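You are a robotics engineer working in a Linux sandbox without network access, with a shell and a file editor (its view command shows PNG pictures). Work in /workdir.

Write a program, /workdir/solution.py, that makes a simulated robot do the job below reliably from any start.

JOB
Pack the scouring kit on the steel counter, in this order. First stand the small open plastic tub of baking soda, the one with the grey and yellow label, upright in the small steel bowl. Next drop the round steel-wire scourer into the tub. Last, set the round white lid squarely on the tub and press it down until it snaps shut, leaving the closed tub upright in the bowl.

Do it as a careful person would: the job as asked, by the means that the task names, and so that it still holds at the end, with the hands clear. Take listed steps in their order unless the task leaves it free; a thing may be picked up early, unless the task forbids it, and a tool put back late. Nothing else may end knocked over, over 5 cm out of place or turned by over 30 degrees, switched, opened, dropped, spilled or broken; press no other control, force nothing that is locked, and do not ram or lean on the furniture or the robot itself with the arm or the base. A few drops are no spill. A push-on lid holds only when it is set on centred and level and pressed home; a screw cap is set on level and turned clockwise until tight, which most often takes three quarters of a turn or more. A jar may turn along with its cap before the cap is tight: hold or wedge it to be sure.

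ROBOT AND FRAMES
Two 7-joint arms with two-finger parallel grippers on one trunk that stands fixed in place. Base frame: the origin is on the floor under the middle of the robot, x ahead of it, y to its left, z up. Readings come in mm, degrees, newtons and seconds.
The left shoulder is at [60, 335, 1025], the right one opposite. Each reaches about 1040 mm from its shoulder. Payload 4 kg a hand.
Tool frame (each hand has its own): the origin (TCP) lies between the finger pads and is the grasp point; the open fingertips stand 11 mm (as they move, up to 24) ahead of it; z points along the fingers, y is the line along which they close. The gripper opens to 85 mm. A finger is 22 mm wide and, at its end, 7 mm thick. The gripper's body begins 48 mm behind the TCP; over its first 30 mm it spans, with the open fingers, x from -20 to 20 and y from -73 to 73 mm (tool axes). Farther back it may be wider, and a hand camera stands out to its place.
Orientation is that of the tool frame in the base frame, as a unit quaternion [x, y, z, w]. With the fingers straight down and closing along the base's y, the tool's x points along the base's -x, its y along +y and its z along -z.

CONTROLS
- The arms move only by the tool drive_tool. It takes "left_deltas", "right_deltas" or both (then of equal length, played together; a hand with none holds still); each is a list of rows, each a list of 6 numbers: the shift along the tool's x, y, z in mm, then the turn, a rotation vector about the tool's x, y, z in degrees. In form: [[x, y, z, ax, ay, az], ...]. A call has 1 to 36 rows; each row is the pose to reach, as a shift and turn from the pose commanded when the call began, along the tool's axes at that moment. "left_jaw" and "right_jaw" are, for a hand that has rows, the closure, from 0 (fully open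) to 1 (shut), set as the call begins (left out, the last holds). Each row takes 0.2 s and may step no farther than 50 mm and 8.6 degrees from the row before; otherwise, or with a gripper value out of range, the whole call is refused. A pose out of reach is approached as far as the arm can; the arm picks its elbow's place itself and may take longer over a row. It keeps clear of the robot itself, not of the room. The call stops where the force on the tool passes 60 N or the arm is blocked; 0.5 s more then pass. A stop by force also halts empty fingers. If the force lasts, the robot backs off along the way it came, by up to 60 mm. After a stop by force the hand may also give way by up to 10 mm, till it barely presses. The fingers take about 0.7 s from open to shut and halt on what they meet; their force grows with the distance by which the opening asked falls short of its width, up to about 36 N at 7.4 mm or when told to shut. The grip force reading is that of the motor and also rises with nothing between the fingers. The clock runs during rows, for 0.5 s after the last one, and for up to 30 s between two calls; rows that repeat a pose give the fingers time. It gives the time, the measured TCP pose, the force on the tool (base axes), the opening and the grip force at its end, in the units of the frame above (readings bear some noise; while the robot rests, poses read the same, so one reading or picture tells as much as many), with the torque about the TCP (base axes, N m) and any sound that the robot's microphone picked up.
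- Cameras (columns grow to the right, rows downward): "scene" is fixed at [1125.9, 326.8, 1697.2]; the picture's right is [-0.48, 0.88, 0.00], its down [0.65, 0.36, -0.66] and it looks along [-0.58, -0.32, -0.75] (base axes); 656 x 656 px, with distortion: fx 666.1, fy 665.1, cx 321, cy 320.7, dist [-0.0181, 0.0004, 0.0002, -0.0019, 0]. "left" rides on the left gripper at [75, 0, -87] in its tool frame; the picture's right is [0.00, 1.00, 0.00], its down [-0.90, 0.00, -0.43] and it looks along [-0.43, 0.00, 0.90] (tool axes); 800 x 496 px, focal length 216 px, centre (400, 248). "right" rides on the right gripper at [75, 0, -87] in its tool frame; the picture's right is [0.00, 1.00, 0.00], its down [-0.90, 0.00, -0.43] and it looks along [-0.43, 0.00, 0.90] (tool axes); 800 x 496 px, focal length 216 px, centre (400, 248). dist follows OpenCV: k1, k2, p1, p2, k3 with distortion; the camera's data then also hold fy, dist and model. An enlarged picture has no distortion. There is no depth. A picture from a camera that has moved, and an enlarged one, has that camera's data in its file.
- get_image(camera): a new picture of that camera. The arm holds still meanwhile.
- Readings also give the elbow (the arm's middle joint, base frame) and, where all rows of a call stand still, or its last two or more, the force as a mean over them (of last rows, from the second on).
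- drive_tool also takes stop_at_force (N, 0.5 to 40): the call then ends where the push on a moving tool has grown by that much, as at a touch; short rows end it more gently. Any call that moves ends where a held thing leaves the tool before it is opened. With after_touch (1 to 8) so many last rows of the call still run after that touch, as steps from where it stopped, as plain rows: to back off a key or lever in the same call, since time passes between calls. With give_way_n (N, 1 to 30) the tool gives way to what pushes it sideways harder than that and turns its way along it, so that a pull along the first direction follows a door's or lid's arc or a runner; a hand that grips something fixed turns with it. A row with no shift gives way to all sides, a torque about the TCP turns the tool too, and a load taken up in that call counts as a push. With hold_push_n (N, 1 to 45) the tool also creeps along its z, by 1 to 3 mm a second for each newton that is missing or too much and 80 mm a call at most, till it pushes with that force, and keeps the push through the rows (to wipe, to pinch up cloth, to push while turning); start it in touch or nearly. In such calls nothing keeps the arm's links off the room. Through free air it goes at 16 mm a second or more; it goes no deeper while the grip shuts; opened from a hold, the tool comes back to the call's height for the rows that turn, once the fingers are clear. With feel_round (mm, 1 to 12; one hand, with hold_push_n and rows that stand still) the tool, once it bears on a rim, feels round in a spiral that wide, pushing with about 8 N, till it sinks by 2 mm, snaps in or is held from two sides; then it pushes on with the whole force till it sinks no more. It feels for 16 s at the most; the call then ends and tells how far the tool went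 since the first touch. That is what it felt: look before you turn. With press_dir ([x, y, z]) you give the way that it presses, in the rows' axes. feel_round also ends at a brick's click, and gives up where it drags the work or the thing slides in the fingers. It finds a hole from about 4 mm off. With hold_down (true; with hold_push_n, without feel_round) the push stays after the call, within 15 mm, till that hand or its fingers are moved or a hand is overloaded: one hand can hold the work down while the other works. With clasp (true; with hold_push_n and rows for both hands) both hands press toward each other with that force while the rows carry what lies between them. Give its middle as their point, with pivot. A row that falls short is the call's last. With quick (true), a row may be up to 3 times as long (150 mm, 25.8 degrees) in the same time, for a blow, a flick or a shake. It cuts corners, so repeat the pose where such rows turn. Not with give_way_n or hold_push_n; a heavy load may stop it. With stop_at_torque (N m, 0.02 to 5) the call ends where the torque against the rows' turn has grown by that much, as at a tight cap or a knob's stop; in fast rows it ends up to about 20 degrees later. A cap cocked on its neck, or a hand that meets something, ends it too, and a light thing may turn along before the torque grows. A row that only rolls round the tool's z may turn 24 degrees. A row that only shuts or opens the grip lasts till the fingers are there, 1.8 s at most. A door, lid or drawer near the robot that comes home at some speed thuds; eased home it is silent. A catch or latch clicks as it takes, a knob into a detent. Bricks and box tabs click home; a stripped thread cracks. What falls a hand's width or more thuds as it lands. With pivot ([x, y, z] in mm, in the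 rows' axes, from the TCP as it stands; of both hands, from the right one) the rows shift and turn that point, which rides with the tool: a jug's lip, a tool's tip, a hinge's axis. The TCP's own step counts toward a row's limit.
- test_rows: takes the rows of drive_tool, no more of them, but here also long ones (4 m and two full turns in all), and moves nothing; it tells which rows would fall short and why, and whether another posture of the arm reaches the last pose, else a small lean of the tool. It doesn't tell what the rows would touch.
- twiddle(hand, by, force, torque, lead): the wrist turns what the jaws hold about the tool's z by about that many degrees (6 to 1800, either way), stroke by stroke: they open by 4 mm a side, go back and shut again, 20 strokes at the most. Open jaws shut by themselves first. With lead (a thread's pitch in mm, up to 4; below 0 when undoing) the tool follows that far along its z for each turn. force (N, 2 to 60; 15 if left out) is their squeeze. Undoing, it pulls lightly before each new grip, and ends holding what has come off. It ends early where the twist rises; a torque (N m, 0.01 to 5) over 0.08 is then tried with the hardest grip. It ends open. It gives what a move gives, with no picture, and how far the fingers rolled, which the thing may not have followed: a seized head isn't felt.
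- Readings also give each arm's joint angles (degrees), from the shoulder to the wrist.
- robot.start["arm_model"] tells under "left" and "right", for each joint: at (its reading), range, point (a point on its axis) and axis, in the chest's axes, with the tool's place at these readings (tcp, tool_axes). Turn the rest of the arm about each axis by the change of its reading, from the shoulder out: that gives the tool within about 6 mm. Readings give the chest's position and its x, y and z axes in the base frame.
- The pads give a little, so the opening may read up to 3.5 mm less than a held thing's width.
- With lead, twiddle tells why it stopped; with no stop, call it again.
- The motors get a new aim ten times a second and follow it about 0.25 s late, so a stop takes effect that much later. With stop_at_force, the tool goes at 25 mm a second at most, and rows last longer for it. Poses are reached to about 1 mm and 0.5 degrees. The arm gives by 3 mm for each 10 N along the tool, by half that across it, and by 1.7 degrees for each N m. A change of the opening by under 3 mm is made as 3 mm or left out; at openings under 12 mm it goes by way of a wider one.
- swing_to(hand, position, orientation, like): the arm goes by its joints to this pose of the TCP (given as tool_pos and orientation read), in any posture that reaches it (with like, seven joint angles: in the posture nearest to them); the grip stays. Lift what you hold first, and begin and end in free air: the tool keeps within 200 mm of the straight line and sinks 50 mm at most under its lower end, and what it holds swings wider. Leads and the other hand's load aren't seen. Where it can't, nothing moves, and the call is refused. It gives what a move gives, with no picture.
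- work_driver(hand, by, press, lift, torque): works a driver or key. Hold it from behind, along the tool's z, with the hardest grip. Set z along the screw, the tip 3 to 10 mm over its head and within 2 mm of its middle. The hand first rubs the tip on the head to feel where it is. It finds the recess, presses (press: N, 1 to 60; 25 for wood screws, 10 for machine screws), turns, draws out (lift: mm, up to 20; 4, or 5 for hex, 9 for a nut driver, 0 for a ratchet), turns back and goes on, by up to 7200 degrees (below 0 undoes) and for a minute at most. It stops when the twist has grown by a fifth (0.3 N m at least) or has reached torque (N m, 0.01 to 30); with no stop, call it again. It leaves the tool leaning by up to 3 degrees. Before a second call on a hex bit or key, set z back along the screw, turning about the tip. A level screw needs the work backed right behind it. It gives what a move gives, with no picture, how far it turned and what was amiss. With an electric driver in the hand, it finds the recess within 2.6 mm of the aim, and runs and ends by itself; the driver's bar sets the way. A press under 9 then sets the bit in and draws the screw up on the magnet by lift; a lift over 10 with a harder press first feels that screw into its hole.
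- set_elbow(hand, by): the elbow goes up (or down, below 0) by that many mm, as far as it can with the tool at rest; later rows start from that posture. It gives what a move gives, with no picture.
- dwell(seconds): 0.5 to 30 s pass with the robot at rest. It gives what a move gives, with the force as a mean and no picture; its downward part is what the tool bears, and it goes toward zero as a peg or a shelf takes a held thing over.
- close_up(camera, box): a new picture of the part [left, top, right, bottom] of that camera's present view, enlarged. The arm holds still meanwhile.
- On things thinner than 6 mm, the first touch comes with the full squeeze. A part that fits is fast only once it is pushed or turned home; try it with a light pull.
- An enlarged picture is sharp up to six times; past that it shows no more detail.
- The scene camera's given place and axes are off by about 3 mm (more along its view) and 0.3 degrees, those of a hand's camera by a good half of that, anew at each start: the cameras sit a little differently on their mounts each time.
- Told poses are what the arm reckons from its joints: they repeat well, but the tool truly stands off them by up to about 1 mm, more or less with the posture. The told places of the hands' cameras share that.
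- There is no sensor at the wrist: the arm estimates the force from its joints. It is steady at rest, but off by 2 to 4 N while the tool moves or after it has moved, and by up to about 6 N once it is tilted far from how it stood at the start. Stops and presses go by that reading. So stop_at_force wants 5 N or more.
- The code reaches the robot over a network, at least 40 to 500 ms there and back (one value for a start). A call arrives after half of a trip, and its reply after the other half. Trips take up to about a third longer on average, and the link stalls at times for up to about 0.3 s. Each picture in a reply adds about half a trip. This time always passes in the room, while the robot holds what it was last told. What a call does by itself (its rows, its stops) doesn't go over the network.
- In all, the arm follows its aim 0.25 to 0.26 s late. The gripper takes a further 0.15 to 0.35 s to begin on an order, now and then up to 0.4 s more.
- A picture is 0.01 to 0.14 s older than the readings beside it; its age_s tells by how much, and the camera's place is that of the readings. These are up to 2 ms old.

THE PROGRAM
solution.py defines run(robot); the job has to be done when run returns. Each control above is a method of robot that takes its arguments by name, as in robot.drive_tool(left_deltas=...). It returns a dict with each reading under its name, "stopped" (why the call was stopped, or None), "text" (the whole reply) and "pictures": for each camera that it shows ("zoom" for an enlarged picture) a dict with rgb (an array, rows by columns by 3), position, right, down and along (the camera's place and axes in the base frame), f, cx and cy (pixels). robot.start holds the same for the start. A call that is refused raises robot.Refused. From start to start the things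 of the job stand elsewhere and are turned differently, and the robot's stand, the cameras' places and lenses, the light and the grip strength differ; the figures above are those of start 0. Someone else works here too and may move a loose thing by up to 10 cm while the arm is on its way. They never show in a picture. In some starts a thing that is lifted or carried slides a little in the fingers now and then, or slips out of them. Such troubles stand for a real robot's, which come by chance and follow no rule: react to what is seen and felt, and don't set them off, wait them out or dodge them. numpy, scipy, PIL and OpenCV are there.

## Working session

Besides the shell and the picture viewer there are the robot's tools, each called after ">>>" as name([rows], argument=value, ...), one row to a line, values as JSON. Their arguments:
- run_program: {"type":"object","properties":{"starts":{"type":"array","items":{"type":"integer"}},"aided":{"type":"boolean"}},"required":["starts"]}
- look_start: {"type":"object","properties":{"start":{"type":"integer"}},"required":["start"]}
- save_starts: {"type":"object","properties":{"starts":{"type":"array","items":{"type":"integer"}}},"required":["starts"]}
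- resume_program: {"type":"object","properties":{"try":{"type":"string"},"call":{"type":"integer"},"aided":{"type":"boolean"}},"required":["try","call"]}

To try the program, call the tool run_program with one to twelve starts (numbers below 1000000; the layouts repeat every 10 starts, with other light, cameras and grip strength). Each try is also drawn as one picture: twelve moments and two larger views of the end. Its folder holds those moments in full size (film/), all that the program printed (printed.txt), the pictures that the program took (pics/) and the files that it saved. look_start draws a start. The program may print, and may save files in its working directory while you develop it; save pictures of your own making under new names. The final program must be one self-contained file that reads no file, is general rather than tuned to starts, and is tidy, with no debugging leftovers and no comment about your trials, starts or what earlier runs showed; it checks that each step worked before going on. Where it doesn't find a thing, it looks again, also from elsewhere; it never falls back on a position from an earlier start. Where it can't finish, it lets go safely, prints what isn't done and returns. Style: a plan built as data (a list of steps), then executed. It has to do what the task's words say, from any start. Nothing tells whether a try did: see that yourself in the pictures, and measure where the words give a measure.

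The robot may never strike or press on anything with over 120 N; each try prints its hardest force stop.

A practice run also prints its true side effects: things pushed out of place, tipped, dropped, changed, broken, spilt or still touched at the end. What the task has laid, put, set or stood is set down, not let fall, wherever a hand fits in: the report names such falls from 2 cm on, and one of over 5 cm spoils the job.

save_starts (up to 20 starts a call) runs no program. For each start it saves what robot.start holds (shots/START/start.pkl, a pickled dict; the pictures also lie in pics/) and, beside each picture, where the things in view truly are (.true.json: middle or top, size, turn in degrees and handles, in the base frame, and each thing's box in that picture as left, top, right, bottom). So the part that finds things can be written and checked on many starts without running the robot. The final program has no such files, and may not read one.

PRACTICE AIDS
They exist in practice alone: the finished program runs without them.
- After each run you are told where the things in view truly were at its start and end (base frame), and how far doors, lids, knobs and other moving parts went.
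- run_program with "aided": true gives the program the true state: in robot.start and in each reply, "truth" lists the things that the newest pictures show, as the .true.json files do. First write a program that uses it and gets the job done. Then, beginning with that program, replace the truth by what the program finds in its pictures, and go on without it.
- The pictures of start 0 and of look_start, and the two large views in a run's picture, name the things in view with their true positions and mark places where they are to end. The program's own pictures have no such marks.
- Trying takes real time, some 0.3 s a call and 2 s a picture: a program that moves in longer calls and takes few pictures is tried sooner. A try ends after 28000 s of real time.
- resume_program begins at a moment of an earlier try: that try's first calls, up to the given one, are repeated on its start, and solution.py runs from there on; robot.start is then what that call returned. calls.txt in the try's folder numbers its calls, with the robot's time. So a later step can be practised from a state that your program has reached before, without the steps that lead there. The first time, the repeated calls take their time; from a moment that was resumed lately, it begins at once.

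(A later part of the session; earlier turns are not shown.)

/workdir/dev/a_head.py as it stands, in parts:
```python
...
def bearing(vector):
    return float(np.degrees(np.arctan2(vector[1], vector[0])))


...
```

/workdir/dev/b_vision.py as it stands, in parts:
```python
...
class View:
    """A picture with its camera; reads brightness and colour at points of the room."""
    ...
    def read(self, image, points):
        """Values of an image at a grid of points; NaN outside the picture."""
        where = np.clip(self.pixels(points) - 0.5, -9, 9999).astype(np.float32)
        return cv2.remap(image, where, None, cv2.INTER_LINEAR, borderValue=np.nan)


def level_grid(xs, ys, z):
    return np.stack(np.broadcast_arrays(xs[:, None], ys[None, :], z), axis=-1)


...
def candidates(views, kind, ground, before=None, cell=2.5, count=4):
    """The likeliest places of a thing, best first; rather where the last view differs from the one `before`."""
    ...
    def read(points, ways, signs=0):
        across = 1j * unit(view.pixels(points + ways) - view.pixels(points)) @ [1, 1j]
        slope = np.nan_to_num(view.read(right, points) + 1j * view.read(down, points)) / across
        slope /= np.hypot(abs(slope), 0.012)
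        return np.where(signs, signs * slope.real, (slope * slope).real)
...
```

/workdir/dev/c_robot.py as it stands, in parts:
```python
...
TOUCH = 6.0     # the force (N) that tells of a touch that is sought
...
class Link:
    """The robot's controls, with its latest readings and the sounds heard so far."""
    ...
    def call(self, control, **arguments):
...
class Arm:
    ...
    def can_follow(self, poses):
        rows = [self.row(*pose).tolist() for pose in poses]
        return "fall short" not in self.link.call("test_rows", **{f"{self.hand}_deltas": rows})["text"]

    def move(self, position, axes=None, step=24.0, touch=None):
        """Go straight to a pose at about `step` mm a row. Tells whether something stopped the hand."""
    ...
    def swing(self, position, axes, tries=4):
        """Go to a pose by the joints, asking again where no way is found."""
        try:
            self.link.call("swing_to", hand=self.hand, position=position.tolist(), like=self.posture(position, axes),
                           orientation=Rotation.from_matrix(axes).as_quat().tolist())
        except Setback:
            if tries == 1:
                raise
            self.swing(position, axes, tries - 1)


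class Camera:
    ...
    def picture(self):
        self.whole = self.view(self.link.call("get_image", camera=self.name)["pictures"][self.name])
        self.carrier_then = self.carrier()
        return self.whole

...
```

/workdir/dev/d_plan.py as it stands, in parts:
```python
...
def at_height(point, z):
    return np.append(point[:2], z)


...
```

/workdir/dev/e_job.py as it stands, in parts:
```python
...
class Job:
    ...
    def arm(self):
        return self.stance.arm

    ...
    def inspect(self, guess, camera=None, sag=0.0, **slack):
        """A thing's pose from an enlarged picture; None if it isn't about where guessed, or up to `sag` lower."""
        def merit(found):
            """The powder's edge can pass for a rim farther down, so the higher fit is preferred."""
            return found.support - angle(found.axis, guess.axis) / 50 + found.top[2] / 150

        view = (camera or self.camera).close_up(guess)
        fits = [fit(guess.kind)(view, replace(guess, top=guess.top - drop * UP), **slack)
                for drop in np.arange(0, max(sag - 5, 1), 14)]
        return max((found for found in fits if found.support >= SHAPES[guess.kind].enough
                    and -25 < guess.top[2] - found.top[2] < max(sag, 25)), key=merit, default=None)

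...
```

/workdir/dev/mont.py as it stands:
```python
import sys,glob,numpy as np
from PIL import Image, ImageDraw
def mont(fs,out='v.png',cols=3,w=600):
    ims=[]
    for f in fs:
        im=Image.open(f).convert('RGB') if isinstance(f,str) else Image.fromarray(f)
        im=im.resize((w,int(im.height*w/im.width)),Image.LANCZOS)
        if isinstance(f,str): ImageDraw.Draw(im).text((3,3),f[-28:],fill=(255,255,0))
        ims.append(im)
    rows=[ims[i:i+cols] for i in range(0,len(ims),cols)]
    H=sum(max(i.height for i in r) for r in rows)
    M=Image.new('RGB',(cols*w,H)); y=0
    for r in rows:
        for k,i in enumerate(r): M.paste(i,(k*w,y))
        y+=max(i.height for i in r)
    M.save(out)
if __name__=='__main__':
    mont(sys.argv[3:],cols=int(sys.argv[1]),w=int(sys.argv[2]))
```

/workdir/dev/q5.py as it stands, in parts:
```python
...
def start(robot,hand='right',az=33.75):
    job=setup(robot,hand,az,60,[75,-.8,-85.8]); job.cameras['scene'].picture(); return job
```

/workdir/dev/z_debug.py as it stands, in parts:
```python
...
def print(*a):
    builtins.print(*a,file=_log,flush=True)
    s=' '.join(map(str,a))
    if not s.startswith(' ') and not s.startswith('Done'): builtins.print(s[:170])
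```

```bash
cd /workdir; for s in 166 168; do echo == $s; awk '{printf "%s:%s:%s ", $1,$2,$4}' runs/121_start$s/calls.txt | sed 's/drive_tool/D/g;s/close_up/c/g;s/get_image/I/g;s/swing_to/S/g;s/test_rows/T/g' | fold -w 200; echo; done
```

```text
== 166
1:9.2:S 2:18.1:S 3:18.3:I 4:18.5:I 5:18.8:I 6:19.1:c 7:19.5:c 8:24.3:c 9:24.8:c 10:25.4:c 11:25.9:c 12:29.0:S 13:32.0:S 14:32.2:T 15:33.0:D 16:34.1:D 17:40.5:D 18:40.7:c 19:43.5:D 20:43.6:c 21:45.0:D 
22:47.8:D 23:48.0:c 24:50.7:D 25:50.9:c 26:54.3:D 27:54.4:c 28:55.5:D 29:56.7:D 30:57.8:D 31:62.8:D 32:65.8:D 33:66.0:c 34:68.9:D 35:69.1:c 36:73.5:D 37:73.6:c 38:74.0:c 39:74.5:c 40:76.5:D 41:80.2:D 
42:82.3:D 43:83.4:D 44:85.5:D 45:87.5:D 46:88.4:D 47:89.4:D 48:90.9:D 49:91.0:c 50:92.1:D 51:92.3:c 52:94.2:D 53:98.9:S 54:99.1:T 55:99.9:D 56:101.0:D 57:106.0:D 58:106.2:c 59:108.8:D 60:108.9:c 61:11
0.3:D 62:115.4:D 63:115.5:c 64:117.4:D 65:117.6:c 66:119.4:D 67:120.4:D 68:123.1:D 69:123.2:c 70:125.6:D 71:128.7:D 72:128.8:c 73:130.5:D 74:131.6:D 75:133.0:D 76:133.9:D 77:134.9:D 78:136.6:D 79:136.
8:c 80:137.1:c 81:139.2:D 82:140.3:D 83:142.0:D 84:145.0:D 85:146.7:D 86:148.3:D 87:148.5:c 88:148.8:c 89:149.4:T 90:151.2:D 91:152.3:D 92:153.9:D 93:154.1:c 94:156.5:D 95:156.7:c 96:157.9:D 97:164.0:
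D 98:164.2:c 99:166.0:D 100:166.1:c 101:169.9:D 102:171.2:D 103:172.3:D 104:174.8:D 105:175.7:D 106:175.9:c 107:177.8:D 108:182.4:S 109:185.4:S 110:185.5:I 111:185.8:I 112:186.0:I 113:186.5:c 114:186.
9:c 115:187.4:c 116:187.9:c 117:188.3:c 118:188.8:c 119:189.3:c 120:189.7:c 121:190.2:c 122:190.7:c 123:191.2:c 124:191.7:c 125:192.1:c 126:192.4:c 127:192.6:c 128:193.6:c 129:194.0:c 130:194.4:c 131:
194.8:c 132:195.2:c 133:195.8:c 134:196.2:c 135:196.7:c 136:197.3:c 137:197.8:c 138:198.3:c 139:198.8:c 140:202.6:S 141:206.0:S 142:206.2:I 143:206.4:I 144:206.6:I 145:207.0:c 146:207.5:c 147:208.0:c 
148:208.5:c 149:208.9:c 150:209.4:c 151:209.8:c 152:210.2:c 153:210.7:c 154:211.2:c 155:211.6:c 156:212.1:c 157:212.5:c 158:212.8:c 159:213.0:c 160:213.8:c 161:214.2:c 162:214.5:c 163:214.9:c 164:215.
3:c 165:215.8:c 166:216.3:c 167:216.9:c 168:217.4:c 169:217.8:c 170:218.3:c 171:218.8:c 172:225.3:S 173:231.6:S 174:231.8:I 175:232.0:I 176:232.3:I 177:232.7:c 178:233.2:c 179:233.6:c 180:234.0:c 181:
234.5:c 182:234.9:c 183:235.3:c 184:235.8:c 185:236.2:c 186:236.7:c 187:237.2:c 188:237.6:c 189:238.1:c 190:238.3:c 191:238.6:c 192:239.5:c 193:239.9:c 194:240.2:c 195:240.6:c 196:241.1:c 197:241.6:c 
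198:242.1:c 199:242.3:c 200:242.9:c 201:243.3:c 202:243.7:c 203:244.2:c 204:249.1:S 205:253.6:S 
== 168
1:8.9:S 2:17.7:S 3:17.8:I 4:18.1:I 5:18.3:I 6:18.6:c 7:19.0:c 8:23.5:c 9:24.0:c 10:24.6:c 11:25.2:c 12:28.4:S 13:31.3:S 14:31.5:T 15:32.3:D 16:33.4:D 17:37.9:D 18:38.7:D 19:38.9:c 20:43.3:D 21:43.4:c 
22:44.7:D 23:47.6:D 24:47.8:c 25:50.6:D 26:50.8:c 27:54.2:D 28:54.3:c 29:55.4:D 30:56.6:D 31:57.6:D 32:59.9:D 33:60.1:c 34:61.2:D 35:63.0:D 36:63.1:c 37:65.6:D 38:73.3:S 39:76.3:S 40:76.4:I 41:76.7:I 
42:77.0:I 43:77.5:c 44:80.7:S 45:83.7:S 46:83.8:T 47:85.1:D 48:86.1:D 49:90.8:D 50:90.9:c 51:94.5:D 52:94.7:c 53:95.9:D 54:98.8:D 55:98.9:c 56:101.7:D 57:101.8:c 58:105.3:D 59:105.4:c 60:106.5:D 61:10
7.7:D 62:108.8:D 63:111.1:D 64:111.2:c 65:115.2:D 66:115.3:c 67:119.9:D 68:120.0:c 69:120.5:c 70:121.8:D 71:125.0:D 72:126.4:D 73:127.5:D 74:129.5:D 75:131.6:D 76:132.4:D 77:133.5:D 78:135.1:D 79:135.
2:c 80:136.3:D 81:136.5:c 82:136.9:T 83:137.7:D 84:138.8:D 85:140.5:D 86:140.7:c 87:146.7:D 88:147.5:D 89:147.7:c 90:149.4:D 91:154.2:D 92:154.4:c 93:156.3:D 94:156.4:c 95:158.2:D 96:159.3:D 97:161.9:
D 98:162.1:c 99:168.5:D 100:169.3:D 101:172.4:D 102:172.5:c 103:174.2:D 104:175.3:D 105:176.7:D 106:177.6:D 107:178.6:D 108:180.4:D 109:180.6:c 110:180.9:c 111:182.7:D 112:183.8:D 113:185.6:D 114:188.
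6:D 115:190.3:D 116:192.1:D 117:192.2:c 118:192.6:c 119:194.4:D 120:198.0:S 121:198.2:T 122:199.0:D 123:200.1:D 124:207.6:D 125:207.7:c 126:210.5:D 127:210.7:c 128:211.9:D 129:217.8:D 130:218.0:c 131:
219.8:D 132:219.9:c 133:223.8:D 134:224.8:D 135:225.8:D 136:228.7:D 137:228.9:c 138:231.6:D 139:231.8:c 140:233.6:D 141:234.6:D 142:236.1:D 143:245.3:S 144:245.4:T 145:249.7:D 146:249.8:c 147:251.8:D 
148:251.9:c 149:254.2:D 150:254.3:c 151:256.3:D 152:259.4:S 153:262.4:S 154:262.5:I 155:262.8:I 156:263.1:I 157:263.5:c 158:264.0:c 159:264.6:c 160:265.2:c 161:265.6:c 162:266.2:c 163:266.7:c 164:267.
1:c 165:267.7:c 166:268.1:c 167:268.6:c 168:269.1:c 169:269.6:c 170:269.9:c 171:270.1:c 172:273.7:S 173:276.7:S 174:276.8:T 175:281.3:D 176:282.1:D 177:282.3:c 178:283.4:D 179:284.4:D 180:286.4:D 181:
288.9:D 182:291.3:D 183:297.6:D 184:299.8:D 185:303.1:S 186:306.1:S 187:306.2:I 188:306.5:I 189:306.7:I 190:307.2:c 191:307.6:c 192:308.2:c 193:308.6:c 194:309.1:c 195:309.6:c 196:310.1:c 197:310.6:c 
198:311.2:c 199:311.6:c 200:312.1:c 201:312.7:c 202:313.2:c 203:313.5:c 204:313.7:c 205:314.7:c 206:318.1:S 207:321.0:S 208:321.2:T 209:322.8:D 210:323.9:D 211:328.5:D 212:328.7:c 213:330.3:D 214:336.
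2:D 215:336.4:c 216:339.1:D 217:340.7:D 218:341.8:D 219:345.2:D 220:346.1:D 221:347.3:D 222:348.4:D 223:352.0:D 224:358.8:D 225:361.2:D 226:362.5:D 227:363.6:D 228:367.6:D 229:368.5:D 230:369.9:D 231:
380.4:S 232:383.3:S 233:383.5:I 234:383.7:I 235:384.0:I 236:384.4:c 237:384.9:c 238:385.3:c 239:385.7:c 240:386.2:c 241:386.7:c 242:387.3:c 243:387.7:c 244:388.2:c 245:388.6:c 246:389.1:c 247:389.6:c 
248:390.1:c 249:390.3:c 250:390.6:c 251:391.4:c 252:391.9:c 253:392.2:c 254:392.6:c 255:393.1:c 256:393.6:c 257:394.1:c 258:394.6:c 259:395.1:c 260:395.5:c 261:396.0:c 262:396.5:c 263:400.3:S 264:403.
7:S 265:403.9:I 266:404.1:I 267:404.4:I 268:404.8:c 269:405.2:c 270:405.7:c 271:406.1:c 272:406.6:c 273:407.2:c 274:407.7:c 275:408.1:c 276:408.6:c 277:409.1:c 278:409.6:c 279:410.1:c 280:410.5:c 281:
410.8:c 282:411.1:c 283:412.0:c 284:412.3:c 285:412.6:c 286:413.1:c 287:413.6:c 288:414.1:c 289:414.6:c 290:415.0:c 291:415.5:c 292:415.9:c 293:416.4:c 294:416.9:c 295:423.4:S 296:429.1:S 297:429.2:I 
298:429.5:I 299:429.7:I 300:430.2:c 301:430.6:c 302:431.0:c 303:431.5:c 304:432.0:c 305:432.5:c 306:433.0:c 307:433.5:c 308:433.9:c 309:434.4:c 310:434.9:c 311:435.3:c 312:435.7:c 313:436.0:c 314:436.
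2:c 315:437.1:c 316:437.6:c 317:438.0:c 318:438.4:c 319:438.7:c 320:439.3:c 321:439.8:c 322:440.3:c 323:440.7:c 324:441.2:c 325:441.6:c 326:442.1:c 327:446.9:S 328:451.3:S 
```

View /workdir/runs/121_start166/film.png

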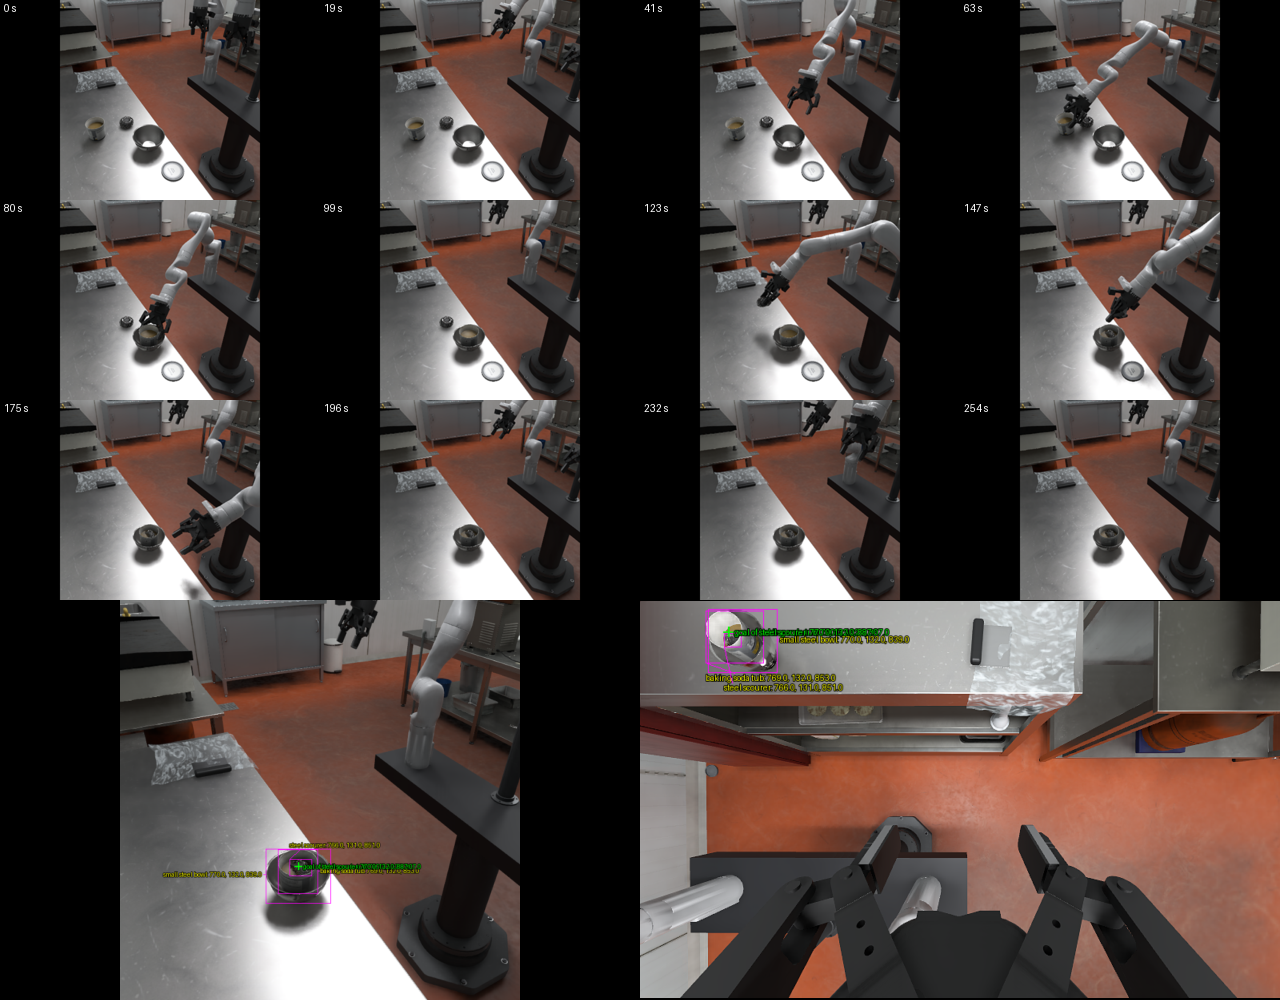

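View /workdir/runs/121_start168/film.png

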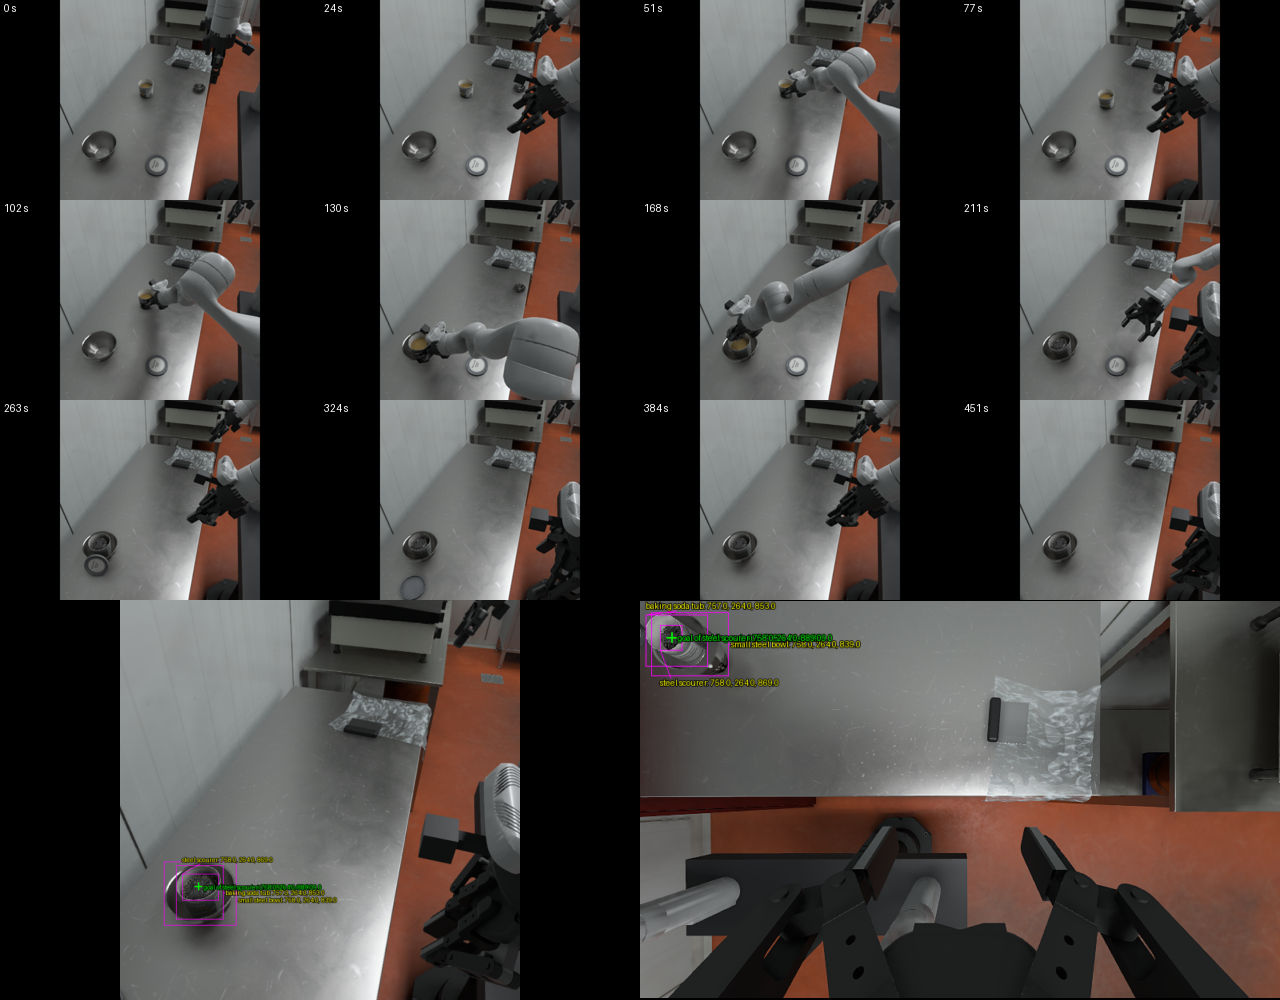

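```bash
cd /workdir && ls runs/121_start168/pics | grep -E "left.png|right.png|scene.png" | tr '\n' ' '; cd runs/121_start168/pics; python3 /workdir/dev/mont.py 2 800 $(ls *_left.png | tail -4)
```

```text
000_left.png 000_right.png 000_scene.png 005_left.png 006_right.png 007_scene.png 050_left.png 051_right.png 052_scene.png 183_left.png 184_right.png 185_scene.png 218_left.png 219_right.png 220_scene.png 268_left.png 269_right.png 270_scene.png 300_left.png 301_right.png 302_scene.png 333_left.png 334_right.png 335_scene.png 
```

View /workdir/v.png

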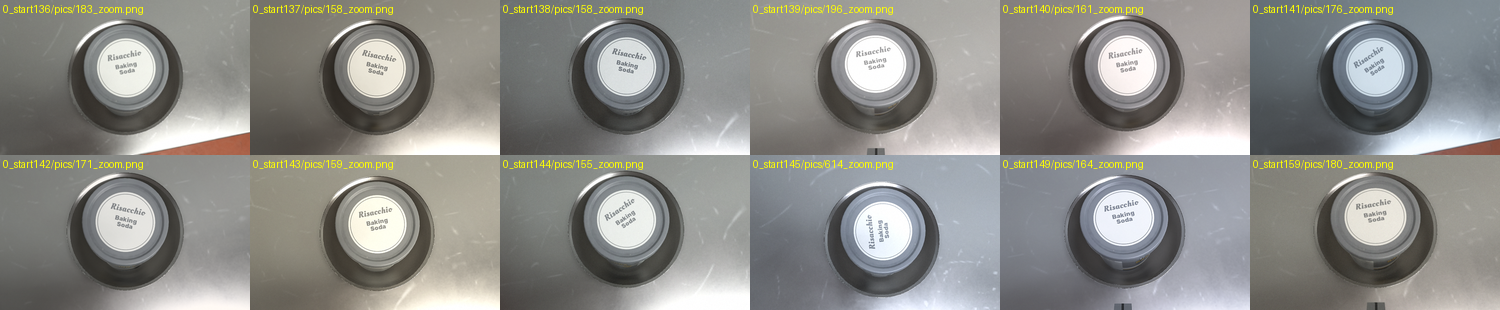

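```bash
cd /workdir && cat dev/mont.py; rm -f runs/121_start168/pics/v.png; P=runs/121_start168/pics; python3 dev/mont.py 2 800 $P/218_left.png $P/268_left.png $P/300_left.png $P/333_left.png; ls -la v.png
```

```text
import sys,glob,numpy as np
from PIL import Image, ImageDraw
def mont(fs,out='v.png',cols=3,w=600):
    ims=[]
    for f in fs:
        im=Image.open(f).convert('RGB') if isinstance(f,str) else Image.fromarray(f)
        im=im.resize((w,int(im.height*w/im.width)),Image.LANCZOS)
        if isinstance(f,str): ImageDraw.Draw(im).text((3,3),f[-28:],fill=(255,255,0))
        ims.append(im)
    rows=[ims[i:i+cols] for i in range(0,len(ims),cols)]
    H=sum(max(i.height for i in r) for r in rows)
    M=Image.new('RGB',(cols*w,H)); y=0
    for r in rows:
        for k,i in enumerate(r): M.paste(i,(k*w,y))
        y+=max(i.height for i in r)
    M.save(out)
if __name__=='__main__':
    mont(sys.argv[3:],cols=int(sys.argv[1]),w=int(sys.argv[2]))
-rw-r--r-- 1 agent agent 1856198 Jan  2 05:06 v.png
```

View /workdir/v.png

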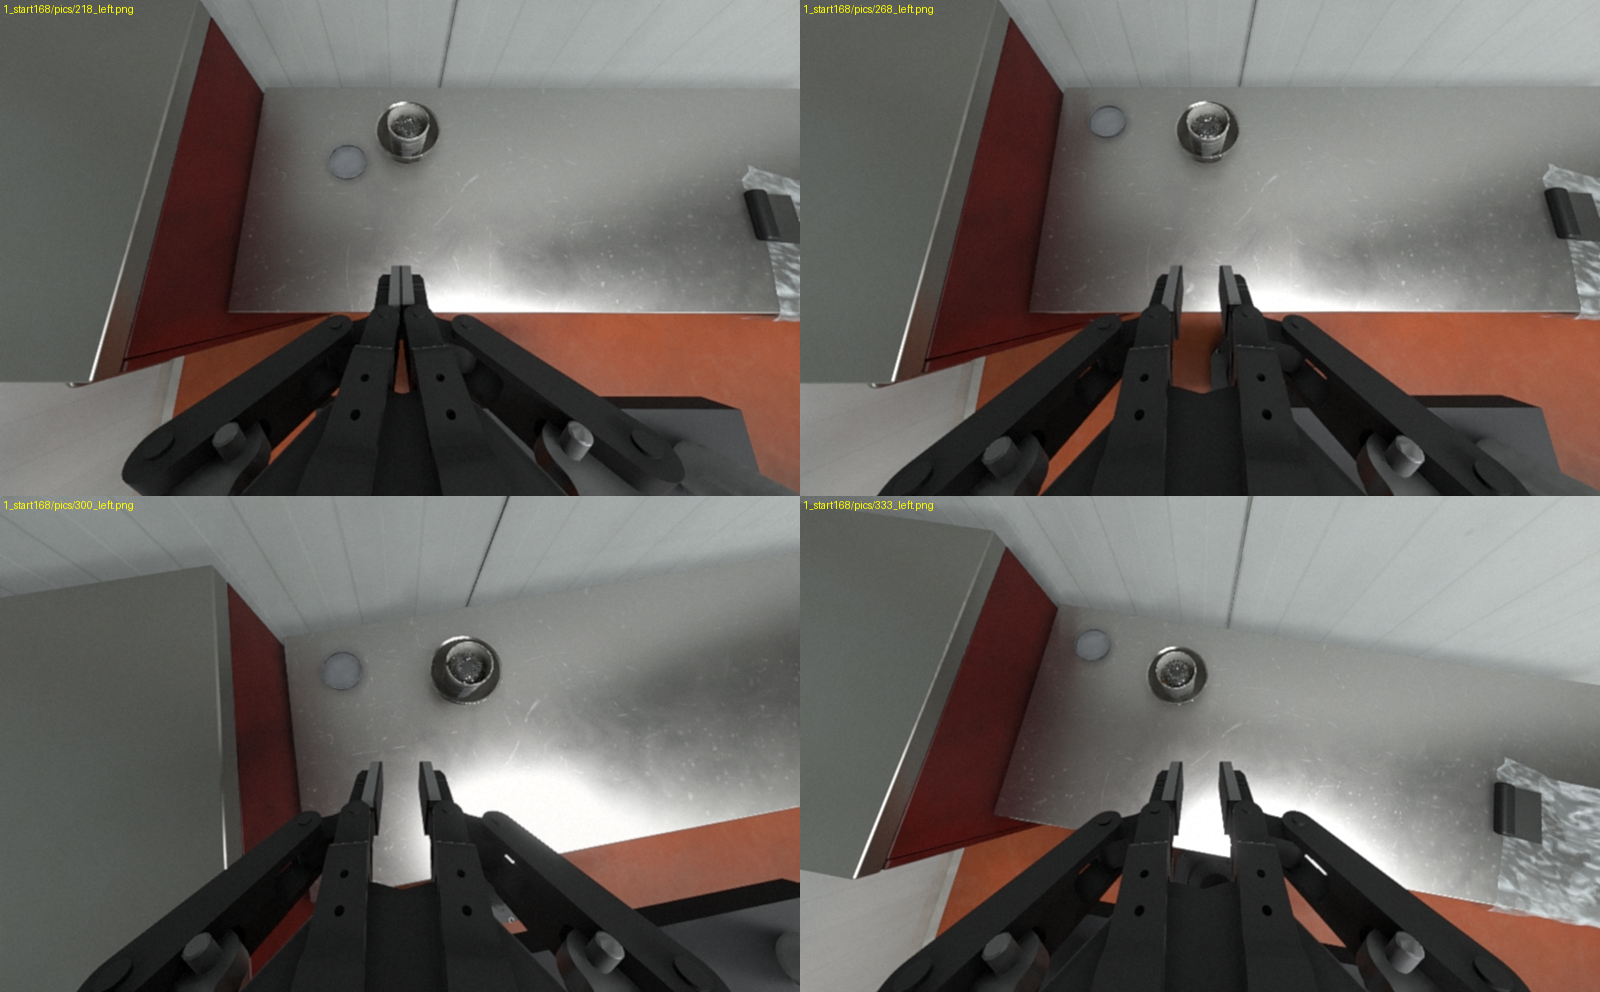

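```bash
cd /workdir && cat dev/build.sh; cat dev/lidlib.py; cat dev/q15.py; cat dev/k.py; cat > dev/t30.py <<'EOF'
import sys,glob,json,numpy as np
from PIL import Image
ns={}; exec(open('/workdir/dev/a_head.py').read()+open('/workdir/dev/b_vision.py').read(),ns); globals().update(ns)
def load(f):
    p=json.load(open(f[:-3]+'json')); p['rgb']=np.array(Image.open(f).convert('RGB')); return View(p)
P='/workdir/runs/121_start168/pics/'
before=load(P+'007_scene.png')
for n in (218,268,300,333):
    views=[load(P+f'{n:03d}_left.png'),load(P+f'{n+1:03d}_right.png'),load(P+f'{n+2:03d}_scene.png')]
    for b in (before,None):
        print(n,'novel' if b else 'plain',[(c.top[:2].round().tolist(),round(float(c.support),3)) for c in candidates(views,'upturned lid',804.,b,count=6)])
EOF
python3 dev/t30.py
```

```text
#!/bin/bash
cd /workdir; cat dev/a_head.py dev/b_vision.py dev/c_robot.py dev/d_plan.py dev/e_job.py > solution.py
for f in "$@"; do cat dev/$f.py >> solution.py; done; python3 -c "import ast;ast.parse(open('solution.py').read())"
# resume 049_start53@109, 54@108, 55@109, 57@134 (lid lifted)
STATES={53:('right',33.75,33.75,(804,92),(518,203),[76.6,-1.8,-87.6],[74.3,2.2,-86.2]),
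 54:('left',-33.75,-11.25,(859,296),(690,247),[73.1,0,-86.7],[75.6,-1.4,-84.3]),
 55:('right',33.75,33.75,(759,-35),(674,203),[75.5,-2,-85.6],[73,2.2,-85.3]),
 57:('right',56.25,33.75,(793,172),(627,304),[74.3,2.1,-86.3],[75.9,-.6,-90.2])}
rng=np.random.default_rng()
def lid_job(robot):
    import json; from PIL import Image
    s=min(STATES,key=lambda s:apart(np.array(robot.start[STATES[s][0]+'_tool_pos']),np.array([*STATES[s][4],0])+[-20,-12,0]))
    hand,a0,a1,b,h,ml,mr=STATES[s]
    job=setup(robot,hand,a0,60,ml,803.5); job.cameras['left'].mount=np.array(ml,float); job.cameras['right'].mount=np.array(mr,float); job.pictures()
    ref=f'/workdir/runs/049_start{s}/pics/007_scene'
    d=json.load(open(ref+'.json')); d['rgb']=np.array(Image.open(ref+'.png').convert('RGB')); job.untouched=View(d)
    job.things={'bowl':Thing('bowl',np.array([*b,873.2])),'tub':Thing('tub',np.array([*b,895.5]))}
    job.route=Route(0,job.stance,replace(job.stance,azimuth=a1),[])
    job.source=Thing('lid',np.array([*h,813.6])); job.hold(Thing('lid',job.stance.point(job.arm.position,25,up=-7.5)))
    job.stance=job.route.giving
    return job
def tell(job,tag):
    job.link.call('dwell',seconds=2); job.pictures()
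    if 'lid' not in TRUTH: print(tag,'lid unseen'); return None,None
    c=np.array(TRUTH['lid']['centre'])
    print(tag,'r',round(apart(c,job.things['tub'].top)),'az',round(bearing(c-job.things['tub'].top)),T('lid'),T('tub')); return c,TRUTH['lid']['tilt']
def drop(job,d,az,z=None):
    top=job.things['tub'].top+d*heading(az)
    try:
        job.bring(at_height(top,job.carried().top[2]))
        if z: job.bring(at_height(top,z),step=8.)
    except Setback: print('slip')
    job.arm.drive(np.zeros((3,6)),jaw=OPEN); job.part(); job.rise(); TRUTH.pop('lid',None); return tell(job,f'drop {d:.0f} {az:.0f} ->')
def run(robot):
    job=lid_job(robot); DROP(job)
    try: carry_out(job,PLAN[2]); print('DONE')
    except Failure as f: print('FAILED',f)
    job.finish()
def DROP(job):
    az=bearing(job.source.top-job.things['tub'].top)+rng.uniform(-25,25)
    drop(job,*((rng.uniform(14,33),rng.uniform(0,360),915) if MODE==0 else (rng.uniform(38,80),az) if MODE==1 else (rng.uniform(38,110),az+180)))
MODE=2
218 novel [([720.0, 408.0], 1.106), ([800.0, 220.0], 0.39), ([818.0, 258.0], 0.216), ([755.0, 260.0], 0.117), ([348.0, -80.0], 0.105), ([410.0, -20.0], 0.076)]
218 plain [([720.0, 408.0], 1.131), ([800.0, 220.0], 0.557), ([815.0, 368.0], 0.478), ([695.0, 405.0], 0.346), ([820.0, 260.0], 0.345), ([815.0, 200.0], 0.305)]
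268 novel [([800.0, 220.0], 0.383), ([808.0, 260.0], 0.197), ([358.0, -62.0], 0.155), ([755.0, 260.0], 0.134), ([842.0, 240.0], 0.077), ([410.0, -5.0], 0.076)]
268 plain [([832.0, 512.0], 1.112), ([800.0, 220.0], 0.563), ([818.0, 365.0], 0.417), ([815.0, 200.0], 0.292), ([818.0, 258.0], 0.286), ([392.0, 278.0], 0.281)]
300 novel [([798.0, 218.0], 0.56), ([825.0, -98.0], 0.233), ([800.0, -65.0], 0.174), ([370.0, -165.0], 0.167), ([755.0, 278.0], 0.145), ([790.0, 258.0], 0.131)]
300 plain [([832.0, 512.0], 0.842), ([798.0, 218.0], 0.813), ([778.0, 202.0], 0.411), ([792.0, 242.0], 0.378), ([822.0, 222.0], 0.343), ([788.0, 395.0], 0.341)]
333 novel [([800.0, 218.0], 0.426), ([785.0, 272.0], 0.327), ([325.0, -172.0], 0.216), ([325.0, -95.0], 0.196), ([455.0, -68.0], 0.175), ([410.0, 20.0], 0.124)]
333 plain [([832.0, 512.0], 0.923), ([800.0, 218.0], 0.545), ([788.0, 338.0], 0.51), ([788.0, 278.0], 0.506), ([755.0, 292.0], 0.316), ([815.0, 198.0], 0.275)]
```

```bash
cd /workdir; cat dev/qlib.py; cat > dev/q20.py <<'EOF'
def run(robot):
    link=Link(robot); arm=Arm(link,'left')
    print(robot.start['text'][:1500])
    link.call('get_image',camera='left'); link.call('get_image',camera='scene'); link.call('get_image',camera='right')
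    arm.move(at_height(arm.position,804+79),step=2.0,touch=TOUCH)
    print(link.readings['text'][:1500])
    link.call('get_image',camera='left'); link.call('get_image',camera='scene'); link.call('get_image',camera='right')
EOF
dev/build.sh q20
```

```text
def T(k):
    t=TRUTH.get(k); return t and (t['centre'],t.get('tilt'))
def setup(robot,hand,az,tilt,mount,ground=804.):
    job=Job(robot); job.ground=ground; arm=job.arms[HANDS.index(hand)]; job.stance=Stance(arm,az,tilt)
    job.camera.mount=np.array(mount); job.camera.picture(); return job
def state(job,tag):
    r=job.link.readings; h=job.arm.hand
    print(tag,job.arm.position,'F',r[h+'_contact_force'],'w',job.arm.width,r[h+'_grip_force'],job.link.sounds[-1:],'|',str(r.get('stopped'))[-60:])
def rel(job,tag,lid,tub):
    if not lid: print(tag,'unseen',T('lid')); return
    B=np.array([heading(job.stance.azimuth),job.stance.axes[:,1],UP])
    print(tag,'off',B@(lid.top-tub.top),'tilt',np.degrees(B@(lid.axis-tub.axis))[:2],'sup',round(lid.support,2),T('lid'),T('tub'),T('bowl'))
```

>>> resume_program(try="121_start168", call=224)

```text
start 168: the program ran to its end; ended at 363 s after 7 calls; force stops 0; side effects: tub/cap is still touched; picture: runs/122_start168/film.png
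truly, at the start (base frame, mm): baking soda tub middle [712.0, -172.0, 847.0], turned 130.0 degrees; small steel bowl middle [762.0, 263.0, 839.0], turned -17.0 degrees; steel scourer middle [421.0, -304.0, 822.0], turned 135.0 degrees; lid middle [518.0, 250.0, 809.0], turned -90.0 degrees
truly, at the end (base frame, mm): baking soda tub middle [757.0, 264.0, 853.0], turned -176.0 degrees; small steel bowl middle [758.0, 264.0, 839.0], turned -17.0 degrees; steel scourer middle [758.0, 264.0, 869.0]; lid middle [773.0, 444.0, 913.0], turned 163.0 degrees
t: 358.8
left_tool_pos: [759.4, 419.3, 970.5]
left_orientation: [-0.376, 0.702, -0.369, 0.479]
left_contact_force: [-2.1, 0.1, -0.8]
left_wrist_torque: [-0.26, 0.0, 0.13]
left_grip_width: 4.0
left_grip_force: 20.0
left_joint angles: [21.6, 106.6, 116.8, 111.8, -175.3, 100.9, 175.4]
left_elbow: [439.0, 195.9, 899.1]
left hand out of reach, approached as far as the arm can: row 27 (row 27: joint 5, 7 at its end (1 is at the shoulder); short by 1.0 mm and 3.0 degrees)
right_tool_pos: [330.2, -440.1, 1200.1]
right_orientation: [0.976, 0.0, 0.216, 0.001]
right_contact_force: [-0.3, 0.3, -1.3]
right_wrist_torque: [-0.16, -0.22, -0.3]
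right_grip_width: 84.7
right_grip_force: 0.1
right_joint angles: [-9.2, -20.1, 16.2, 98.4, -5.0, 78.2, 25.6]
right_elbow: [-82.2, -312.8, 1421.1]
left joints allow a turn about the tool's z of: [0.0, -360.0]
chest position: [0.0, -0.1, 1024.7]
chest axes: [[1.0, 0.0, 0.0], [0.0, 1.0, 0.0], [0.0, 0.0, 1.0]]
t: 362.0
left_tool_pos: [759.9, 418.6, 953.2]
left_orientation: [-0.381, 0.705, -0.362, 0.475]
left_contact_force: [-1.6, 0.3, 0.1]
left_wrist_torque: [-0.16, 0.16, 0.14]
left_grip_width: 4.0
left_grip_force: 19.7
left_joint angles: [22.4, 108.0, 115.9, 111.9, -175.2, 99.8, 175.6]
left_elbow: [434.0, 192.0, 889.0]
left hand out of reach, approached as far as the arm can: row 9 (row 9: joint 5, 7 at its end (1 is at the shoulder); short by 5.0 mm and 1.0 degrees)
right_tool_pos: [330.2, -440.0, 1200.1]
right_orientation: [0.976, 0.0, 0.216, 0.001]
right_contact_force: [-0.2, 0.4, -1.3]
right_wrist_torque: [-0.16, -0.2, -0.31]
right_grip_width: 84.7
right_grip_force: 0.0
right_joint angles: [-9.2, -20.1, 16.2, 98.4, -5.0, 78.2, 25.6]
right_elbow: [-82.2, -312.8, 1421.1]
left joints allow a turn about the tool's z of: [0.0, -360.0]
chest position: [0.0, -0.1, 1024.7]
chest axes: [[1.0, 0.0, 0.0], [0.0, 1.0, 0.0], [0.0, 0.0, 1.0]]
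```

```bash
cd /workdir && cp dev/solution_121.py solution.py; cat > dev/t31.py <<'EOF'
import sys,glob,json,re,numpy as np
from PIL import Image
ns={}; exec(open('/workdir/dev/a_head.py').read()+open('/workdir/dev/b_vision.py').read(),ns); globals().update(ns)
def load(f):
    p=json.load(open(f[:-3]+'json')); p['rgb']=np.array(Image.open(f).convert('RGB')); return View(p)
for d in sorted(sum((glob.glob(f'/workdir/runs/{p}_start*') for p in ('098','099','116','120','121')),[])):
    ev=[l.strip() for l in open(d+'/printed.txt') if not l.startswith(('Done','Not done'))]
    if not any('slipped' in e for e in ev): continue
    fs=sorted(glob.glob(d+'/pics/*.png')); groups=[]
    for i,f in enumerate(fs):
        if f.endswith('_left.png') and i>5 and abs(json.load(open(f[:-3]+'json'))['position'][2]-1270)<200 and json.load(open(f[:-3]+'json'))['position'][0]<450: groups.append(i)
    print(d[-12:],[e.split(': ')[-1][:18] for e in ev])
    for i in groups:
        z=json.load(open(fs[i-1][:-3]+'json')); A=np.array([z['right'],z['down'],z['along']])
        # tool axes from a hand camera's axes (enlarged pictures keep them)
        C=np.array([[0,1,0],[-.9,0,-.43],[-.43,0,.9]]); R=A.T@C; tcp=np.array(z['position'])-R@[75,0,-87]
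        views=[load(f) for f in fs[i:i+3]]
        out=[]
        for k in ('lid','upturned lid','tub'):
            c=candidates(views,k,804.,count=1)[0]; out.append(f'{k} {c.top[:2].round()} {c.support:.2f}')
        print('   hand',tcp.round(),'az',round(bearing(R[:,2])),'|',' | '.join(out))
EOF
python3 dev/t31.py 2>&1 | cut -c1-190
```

```text
098_start100 ['the lid slipped ou']
   hand [659. 289. 970.] az 34 | lid [665. 290.] 2.88 | upturned lid [662. 288.] 1.98 | tub [848. 102.] 1.11
098_start105 ['the lid slipped ou']
   hand [652. 188. 968.] az 34 | lid [582. 145.] 2.81 | upturned lid [582. 142.] 1.99 | tub [760. -35.] 1.34
098_start107 ['the tub slipped ou', 'Setting the fallen', 'the scourer is not']
   hand [744. 253. 970.] az -11 | lid [625. 295.] 2.86 | upturned lid [625. 295.] 2.11 | tub [675.  -8.] 0.20
   hand [680.  27. 885.] az 60 | lid [625. 295.] 2.86 | upturned lid [625. 295.] 2.17 | tub [680.  35.] 1.92
   hand [ 736. -328.  865.] az 12 | lid [625. 295.] 2.86 | upturned lid [625. 295.] 2.18 | tub [798. 170.] 1.63
098_start108 ['the tub slipped ou', 'Setting the fallen', 'the lid slipped ou', 'the lid slipped ou']
   hand [713. -99. 969.] az -30 | lid [518. 250.] 2.84 | upturned lid [518. 250.] 1.94 | tub [610.  30.] 0.55
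   hand [662. -42. 885.] az 22 | lid [518. 250.] 2.85 | upturned lid [518. 250.] 1.89 | tub [660. -35.] 1.80
   hand [506. 234. 969.] az 56 | lid [512. 245.] 2.85 | upturned lid [512. 245.] 1.93 | tub [762. 268.] 0.29
   hand [499. 227. 969.] az 56 | lid [518. 250.] 2.84 | upturned lid [520. 250.] 1.93 | tub [762. 270.] 0.31
098_start109 ['the tub slipped ou', 'Setting the fallen']
   hand [726. -87. 970.] az -34 | lid [640. 250.] 2.75 | upturned lid [638. 248.] 1.73 | tub [ 578. -175.] 0.17
   hand [ 628. -137.  883.] az -60 | lid [640. 250.] 2.76 | upturned lid [640. 248.] 1.74 | tub [ 632. -155.] 1.68
098_start111 ['the tub slipped ou', 'Setting the fallen', 'the lid slipped ou']
   hand [647.  73. 969.] az 34 | lid [600. 335.] 2.70 | upturned lid [600. 335.] 1.71 | tub [610. 375.] 0.15
   hand [736. -70. 884.] az 19 | lid [600. 335.] 2.73 | upturned lid [600. 335.] 1.69 | tub [748. -68.] 1.39
   hand [580. 330. 970.] az 11 | lid [515. 320.] 2.27 | upturned lid [515. 322.] 1.34 | tub [535. 155.] 1.13
099_start114 ['the lid slipped ou']
   hand [669. 262. 969.] az -33 | lid [688. 248.] 2.82 | upturned lid [688. 250.] 2.08 | tub [865. 298.] 0.26
099_start115 ['the lid slipped ou', 'the lid slipped ou', 'the lid slipped ou', 'Setting the upturn', 'Setting the upturn']
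   hand [651. 190. 970.] az 34 | lid [670. 202.] 2.83 | upturned lid [670. 202.] 2.06 | tub [762. -35.] 0.91
   hand [666. 153. 969.] az 34 | lid [728. 220.] 2.77 | upturned lid [728. 222.] 1.99 | tub [762. -38.] 0.71
   hand [659. -19. 969.] az 33 | lid [808. 130.] 1.34 | upturned lid [818. 132.] 2.02 | tub [762. -35.] 0.74
   hand [799. 131. 837.] az -11 | lid [925. 228.] 0.86 | upturned lid [935. 230.] 1.13 | tub [762. -35.] 0.71
   hand [918. 231. 836.] az -11 | lid [890. 248.] 1.91 | upturned lid [890. 248.] 1.09 | tub [762. -38.] 0.78
099_start118 ['the left hand was ', 'the lid was not gr', 'the lid slipped ou', 'Setting the upturn', 'the lid slipped ou']
   hand [754. 264. 970.] az -11 | lid [520. 248.] 2.89 | upturned lid [520. 248.] 2.06 | tub [ 712. -170.] 1.74
   hand [482. 214. 821.] az 45 | lid [538. 265.] 2.90 | upturned lid [535. 265.] 2.00 | tub [758. 292.] 0.22
   hand [696. 363. 969.] az -12 | lid [605. 350.] 1.58 | upturned lid [602. 348.] 1.31 | tub [758. 292.] 0.21
   hand [593. 344. 837.] az 56 | lid [588. 362.] 2.89 | upturned lid [585. 362.] 2.31 | tub [552. 342.] 0.44
   hand [574. 349. 969.] az 56 | lid [582. 358.] 2.90 | upturned lid [582. 358.] 2.32 | tub [758. 292.] 0.23
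099_start119 ['the tub slipped ou']
   hand [726. -86. 971.] az -34 | lid [638. 250.] 2.91 | upturned lid [638. 248.] 2.01 | tub [650. 155.] 0.12
116_start128 ['the tub slipped ou', 'Setting the fallen', 'the scourer is not']
   hand [735. 100. 969.] az -19 | lid [515. 250.] 2.68 | upturned lid [515. 250.] 1.43 | tub [565. 152.] 0.22
   hand [615.  99. 885.] az 60 | lid [515. 250.] 2.68 | upturned lid [515. 248.] 1.48 | tub [612. 112.] 1.37
   hand [ 417. -302.  864.] az -57 | lid [515. 250.] 2.69 | upturned lid [515. 250.] 1.61 | tub [760. 262.] 1.29
116_start131 ['the lid slipped ou']
   hand [578. 331. 969.] az 12 | lid [498. 310.] 2.50 | upturned lid [498. 310.] 1.38 | tub [532. 158.] 1.40
120_start145 ['the lid slipped ou', 'Tipping the lid of', 'Setting the upturn', 'the lid is not whe', 'Setting the upturn', 'Setting the upturn', 'Setting the upturn', 'Setting the upturn', 
   hand [659. -19. 968.] az 34 | lid [ 815. -670.] 0.62 | upturned lid [758. -90.] 0.63 | tub [760. -38.] 0.85
   hand [661.  26. 967.] az -33 | lid [892.  45.] 1.15 | upturned lid [890.  50.] 1.61 | tub [758. -38.] 0.88
   hand [825.  90. 968.] az -34 | lid [892.  50.] 1.16 | upturned lid [888.  48.] 1.64 | tub [755. -45.] 0.83
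   hand [876.  51. 836.] az -34 | lid [890.  52.] 1.16 | upturned lid [885.  52.] 1.61 | tub [755. -45.] 0.87
   hand [873.  57. 837.] az -34 | lid [968.  72.] 1.18 | upturned lid [978.  75.] 1.46 | tub [752. -48.] 0.87
   hand [965.  75. 835.] az -11 | lid [965.  78.] 1.09 | upturned lid [975.  80.] 1.41 | tub [752. -50.] 0.84
   hand [963.  80. 836.] az -11 | lid [962.  80.] 1.19 | upturned lid [972.  80.] 1.41 | tub [752. -48.] 0.87
   hand [962.  81. 837.] az -11 | lid [962.  92.] 1.14 | upturned lid [972.  92.] 1.44 | tub [752. -48.] 0.82
   hand [960.  93. 836.] az -11 | lid [775. 278.] 1.95 | upturned lid [775. 278.] 1.22 | tub [752. -50.] 0.83
   hand [758. 279. 969.] az -11 | lid [792. 278.] 1.92 | upturned lid [792. 278.] 1.24 | tub [752. -48.] 0.83
121_start166 ['the lid slipped ou']
   hand [723. 303. 969.] az -11 | lid [ 735. -648.] 0.82 | upturned lid [818. 182.] 0.73 | tub [770. 132.] 0.99
121_start168 ['the tub slipped ou', 'the lid slipped ou', 'Tipping the lid of', 'Setting the upturn']
   hand [717. -71. 971.] az -28 | lid [518. 252.] 2.66 | upturned lid [518. 255.] 1.81 | tub [682. -80.] 1.42
   hand [702. 345. 970.] az -11 | lid [755. 322.] 0.75 | upturned lid [762. 320.] 0.78 | tub [762. 262.] 0.19
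   hand [644. 244. 970.] az 11 | lid [718. 408.] 1.47 | upturned lid [720. 408.] 1.13 | tub [762. 262.] 0.20
   hand [704. 413. 837.] az -11 | lid [828. 510.] 0.98 | upturned lid [832. 512.] 1.11 | tub [762. 262.] 0.20
121_start169 ['the tub slipped ou', 'the scourer is not', 'the lid slipped ou']
   hand [726. -87. 970.] az -34 | lid [638. 248.] 2.90 | upturned lid [638. 248.] 2.01 | tub [695. -28.] 1.88
   hand [ 851. -104.  866.] az -34 | lid [638. 248.] 2.90 | upturned lid [638. 248.] 2.03 | tub [922. 162.] 1.63
   hand [624. 239. 969.] az 34 | lid [638. 250.] 2.89 | upturned lid [638. 250.] 2.06 | tub [922. 160.] 1.18
121_start171 ['the tub slipped ou', 'the scourer is not', 'the lid slipped ou', 'the lid slipped ou', 'the lid slipped ou']
   hand [661.  59. 973.] az 34 | lid [600. 338.] 2.77 | upturned lid [602. 335.] 1.85 | tub [700.  35.] 1.90
   hand [ 642. -315.  866.] az 34 | lid [600. 335.] 2.84 | upturned lid [602. 335.] 1.89 | tub [530. 158.] 1.38
   hand [583. 328. 969.] az 12 | lid [530. 318.] 2.22 | upturned lid [532. 318.] 1.38 | tub [530. 158.] 1.38
   hand [512. 308. 966.] az 12 | lid [602. 332.] 2.80 | upturned lid [605. 332.] 1.79 | tub [530. 158.] 1.31
   hand [586. 321. 966.] az 11 | lid [612. 335.] 2.80 | upturned lid [615. 335.] 1.90 | tub [530. 158.] 1.34
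```

```bash
cd /workdir && cat > dev/t32.py <<'EOF'
import sys,glob,json,re,numpy as np
from PIL import Image
sys.path.insert(0,'/workdir/dev'); from mont import mont
ns={}; exec(open('/workdir/dev/a_head.py').read()+open('/workdir/dev/b_vision.py').read(),ns); globals().update(ns)
def load(f):
    p=json.load(open(f[:-3]+'json')); p['rgb']=np.array(Image.open(f).convert('RGB')); v=View(p); v.rgb=p['rgb']; return v
ims=[]
for s in range(160,170):
    P=f'/workdir/runs/121_start{s}/pics/'
    views=[load(P+n) for n in ('005_left.png','006_right.png','007_scene.png')]
    xs,ys=np.arange(1300,250,-2.5),np.arange(800,-800,-2.5)
    g=level_grid(xs,ys,804.)
    ts=[np.stack([v.read(v.rgb[...,k].astype(np.float32),g) for k in range(3)],-1) for v in views]
    im=np.nan_to_num(np.nanmean(ts,axis=0)).astype(np.uint8).copy()
    for x in range(400,1300,100): 
        i=int((1300-x)/2.5); im[i,:12]=(255,255,0); cv2.putText(im,str(x),(14,i+4),0,.4,(255,255,0))
    for y in range(-600,601,200):
        j=int((800-y)/2.5); im[-10:,j]=(255,255,0); cv2.putText(im,str(y),(j-10,im.shape[0]-12),0,.4,(255,255,0))
    cv2.putText(im,str(s),(300,15),0,.5,(0,255,0))
    ims.append(im)
mont(ims,out='/workdir/v.png',cols=3,w=560)
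EOF
python3 dev/t32.py 2>/dev/null
```

```text
(no output)
```

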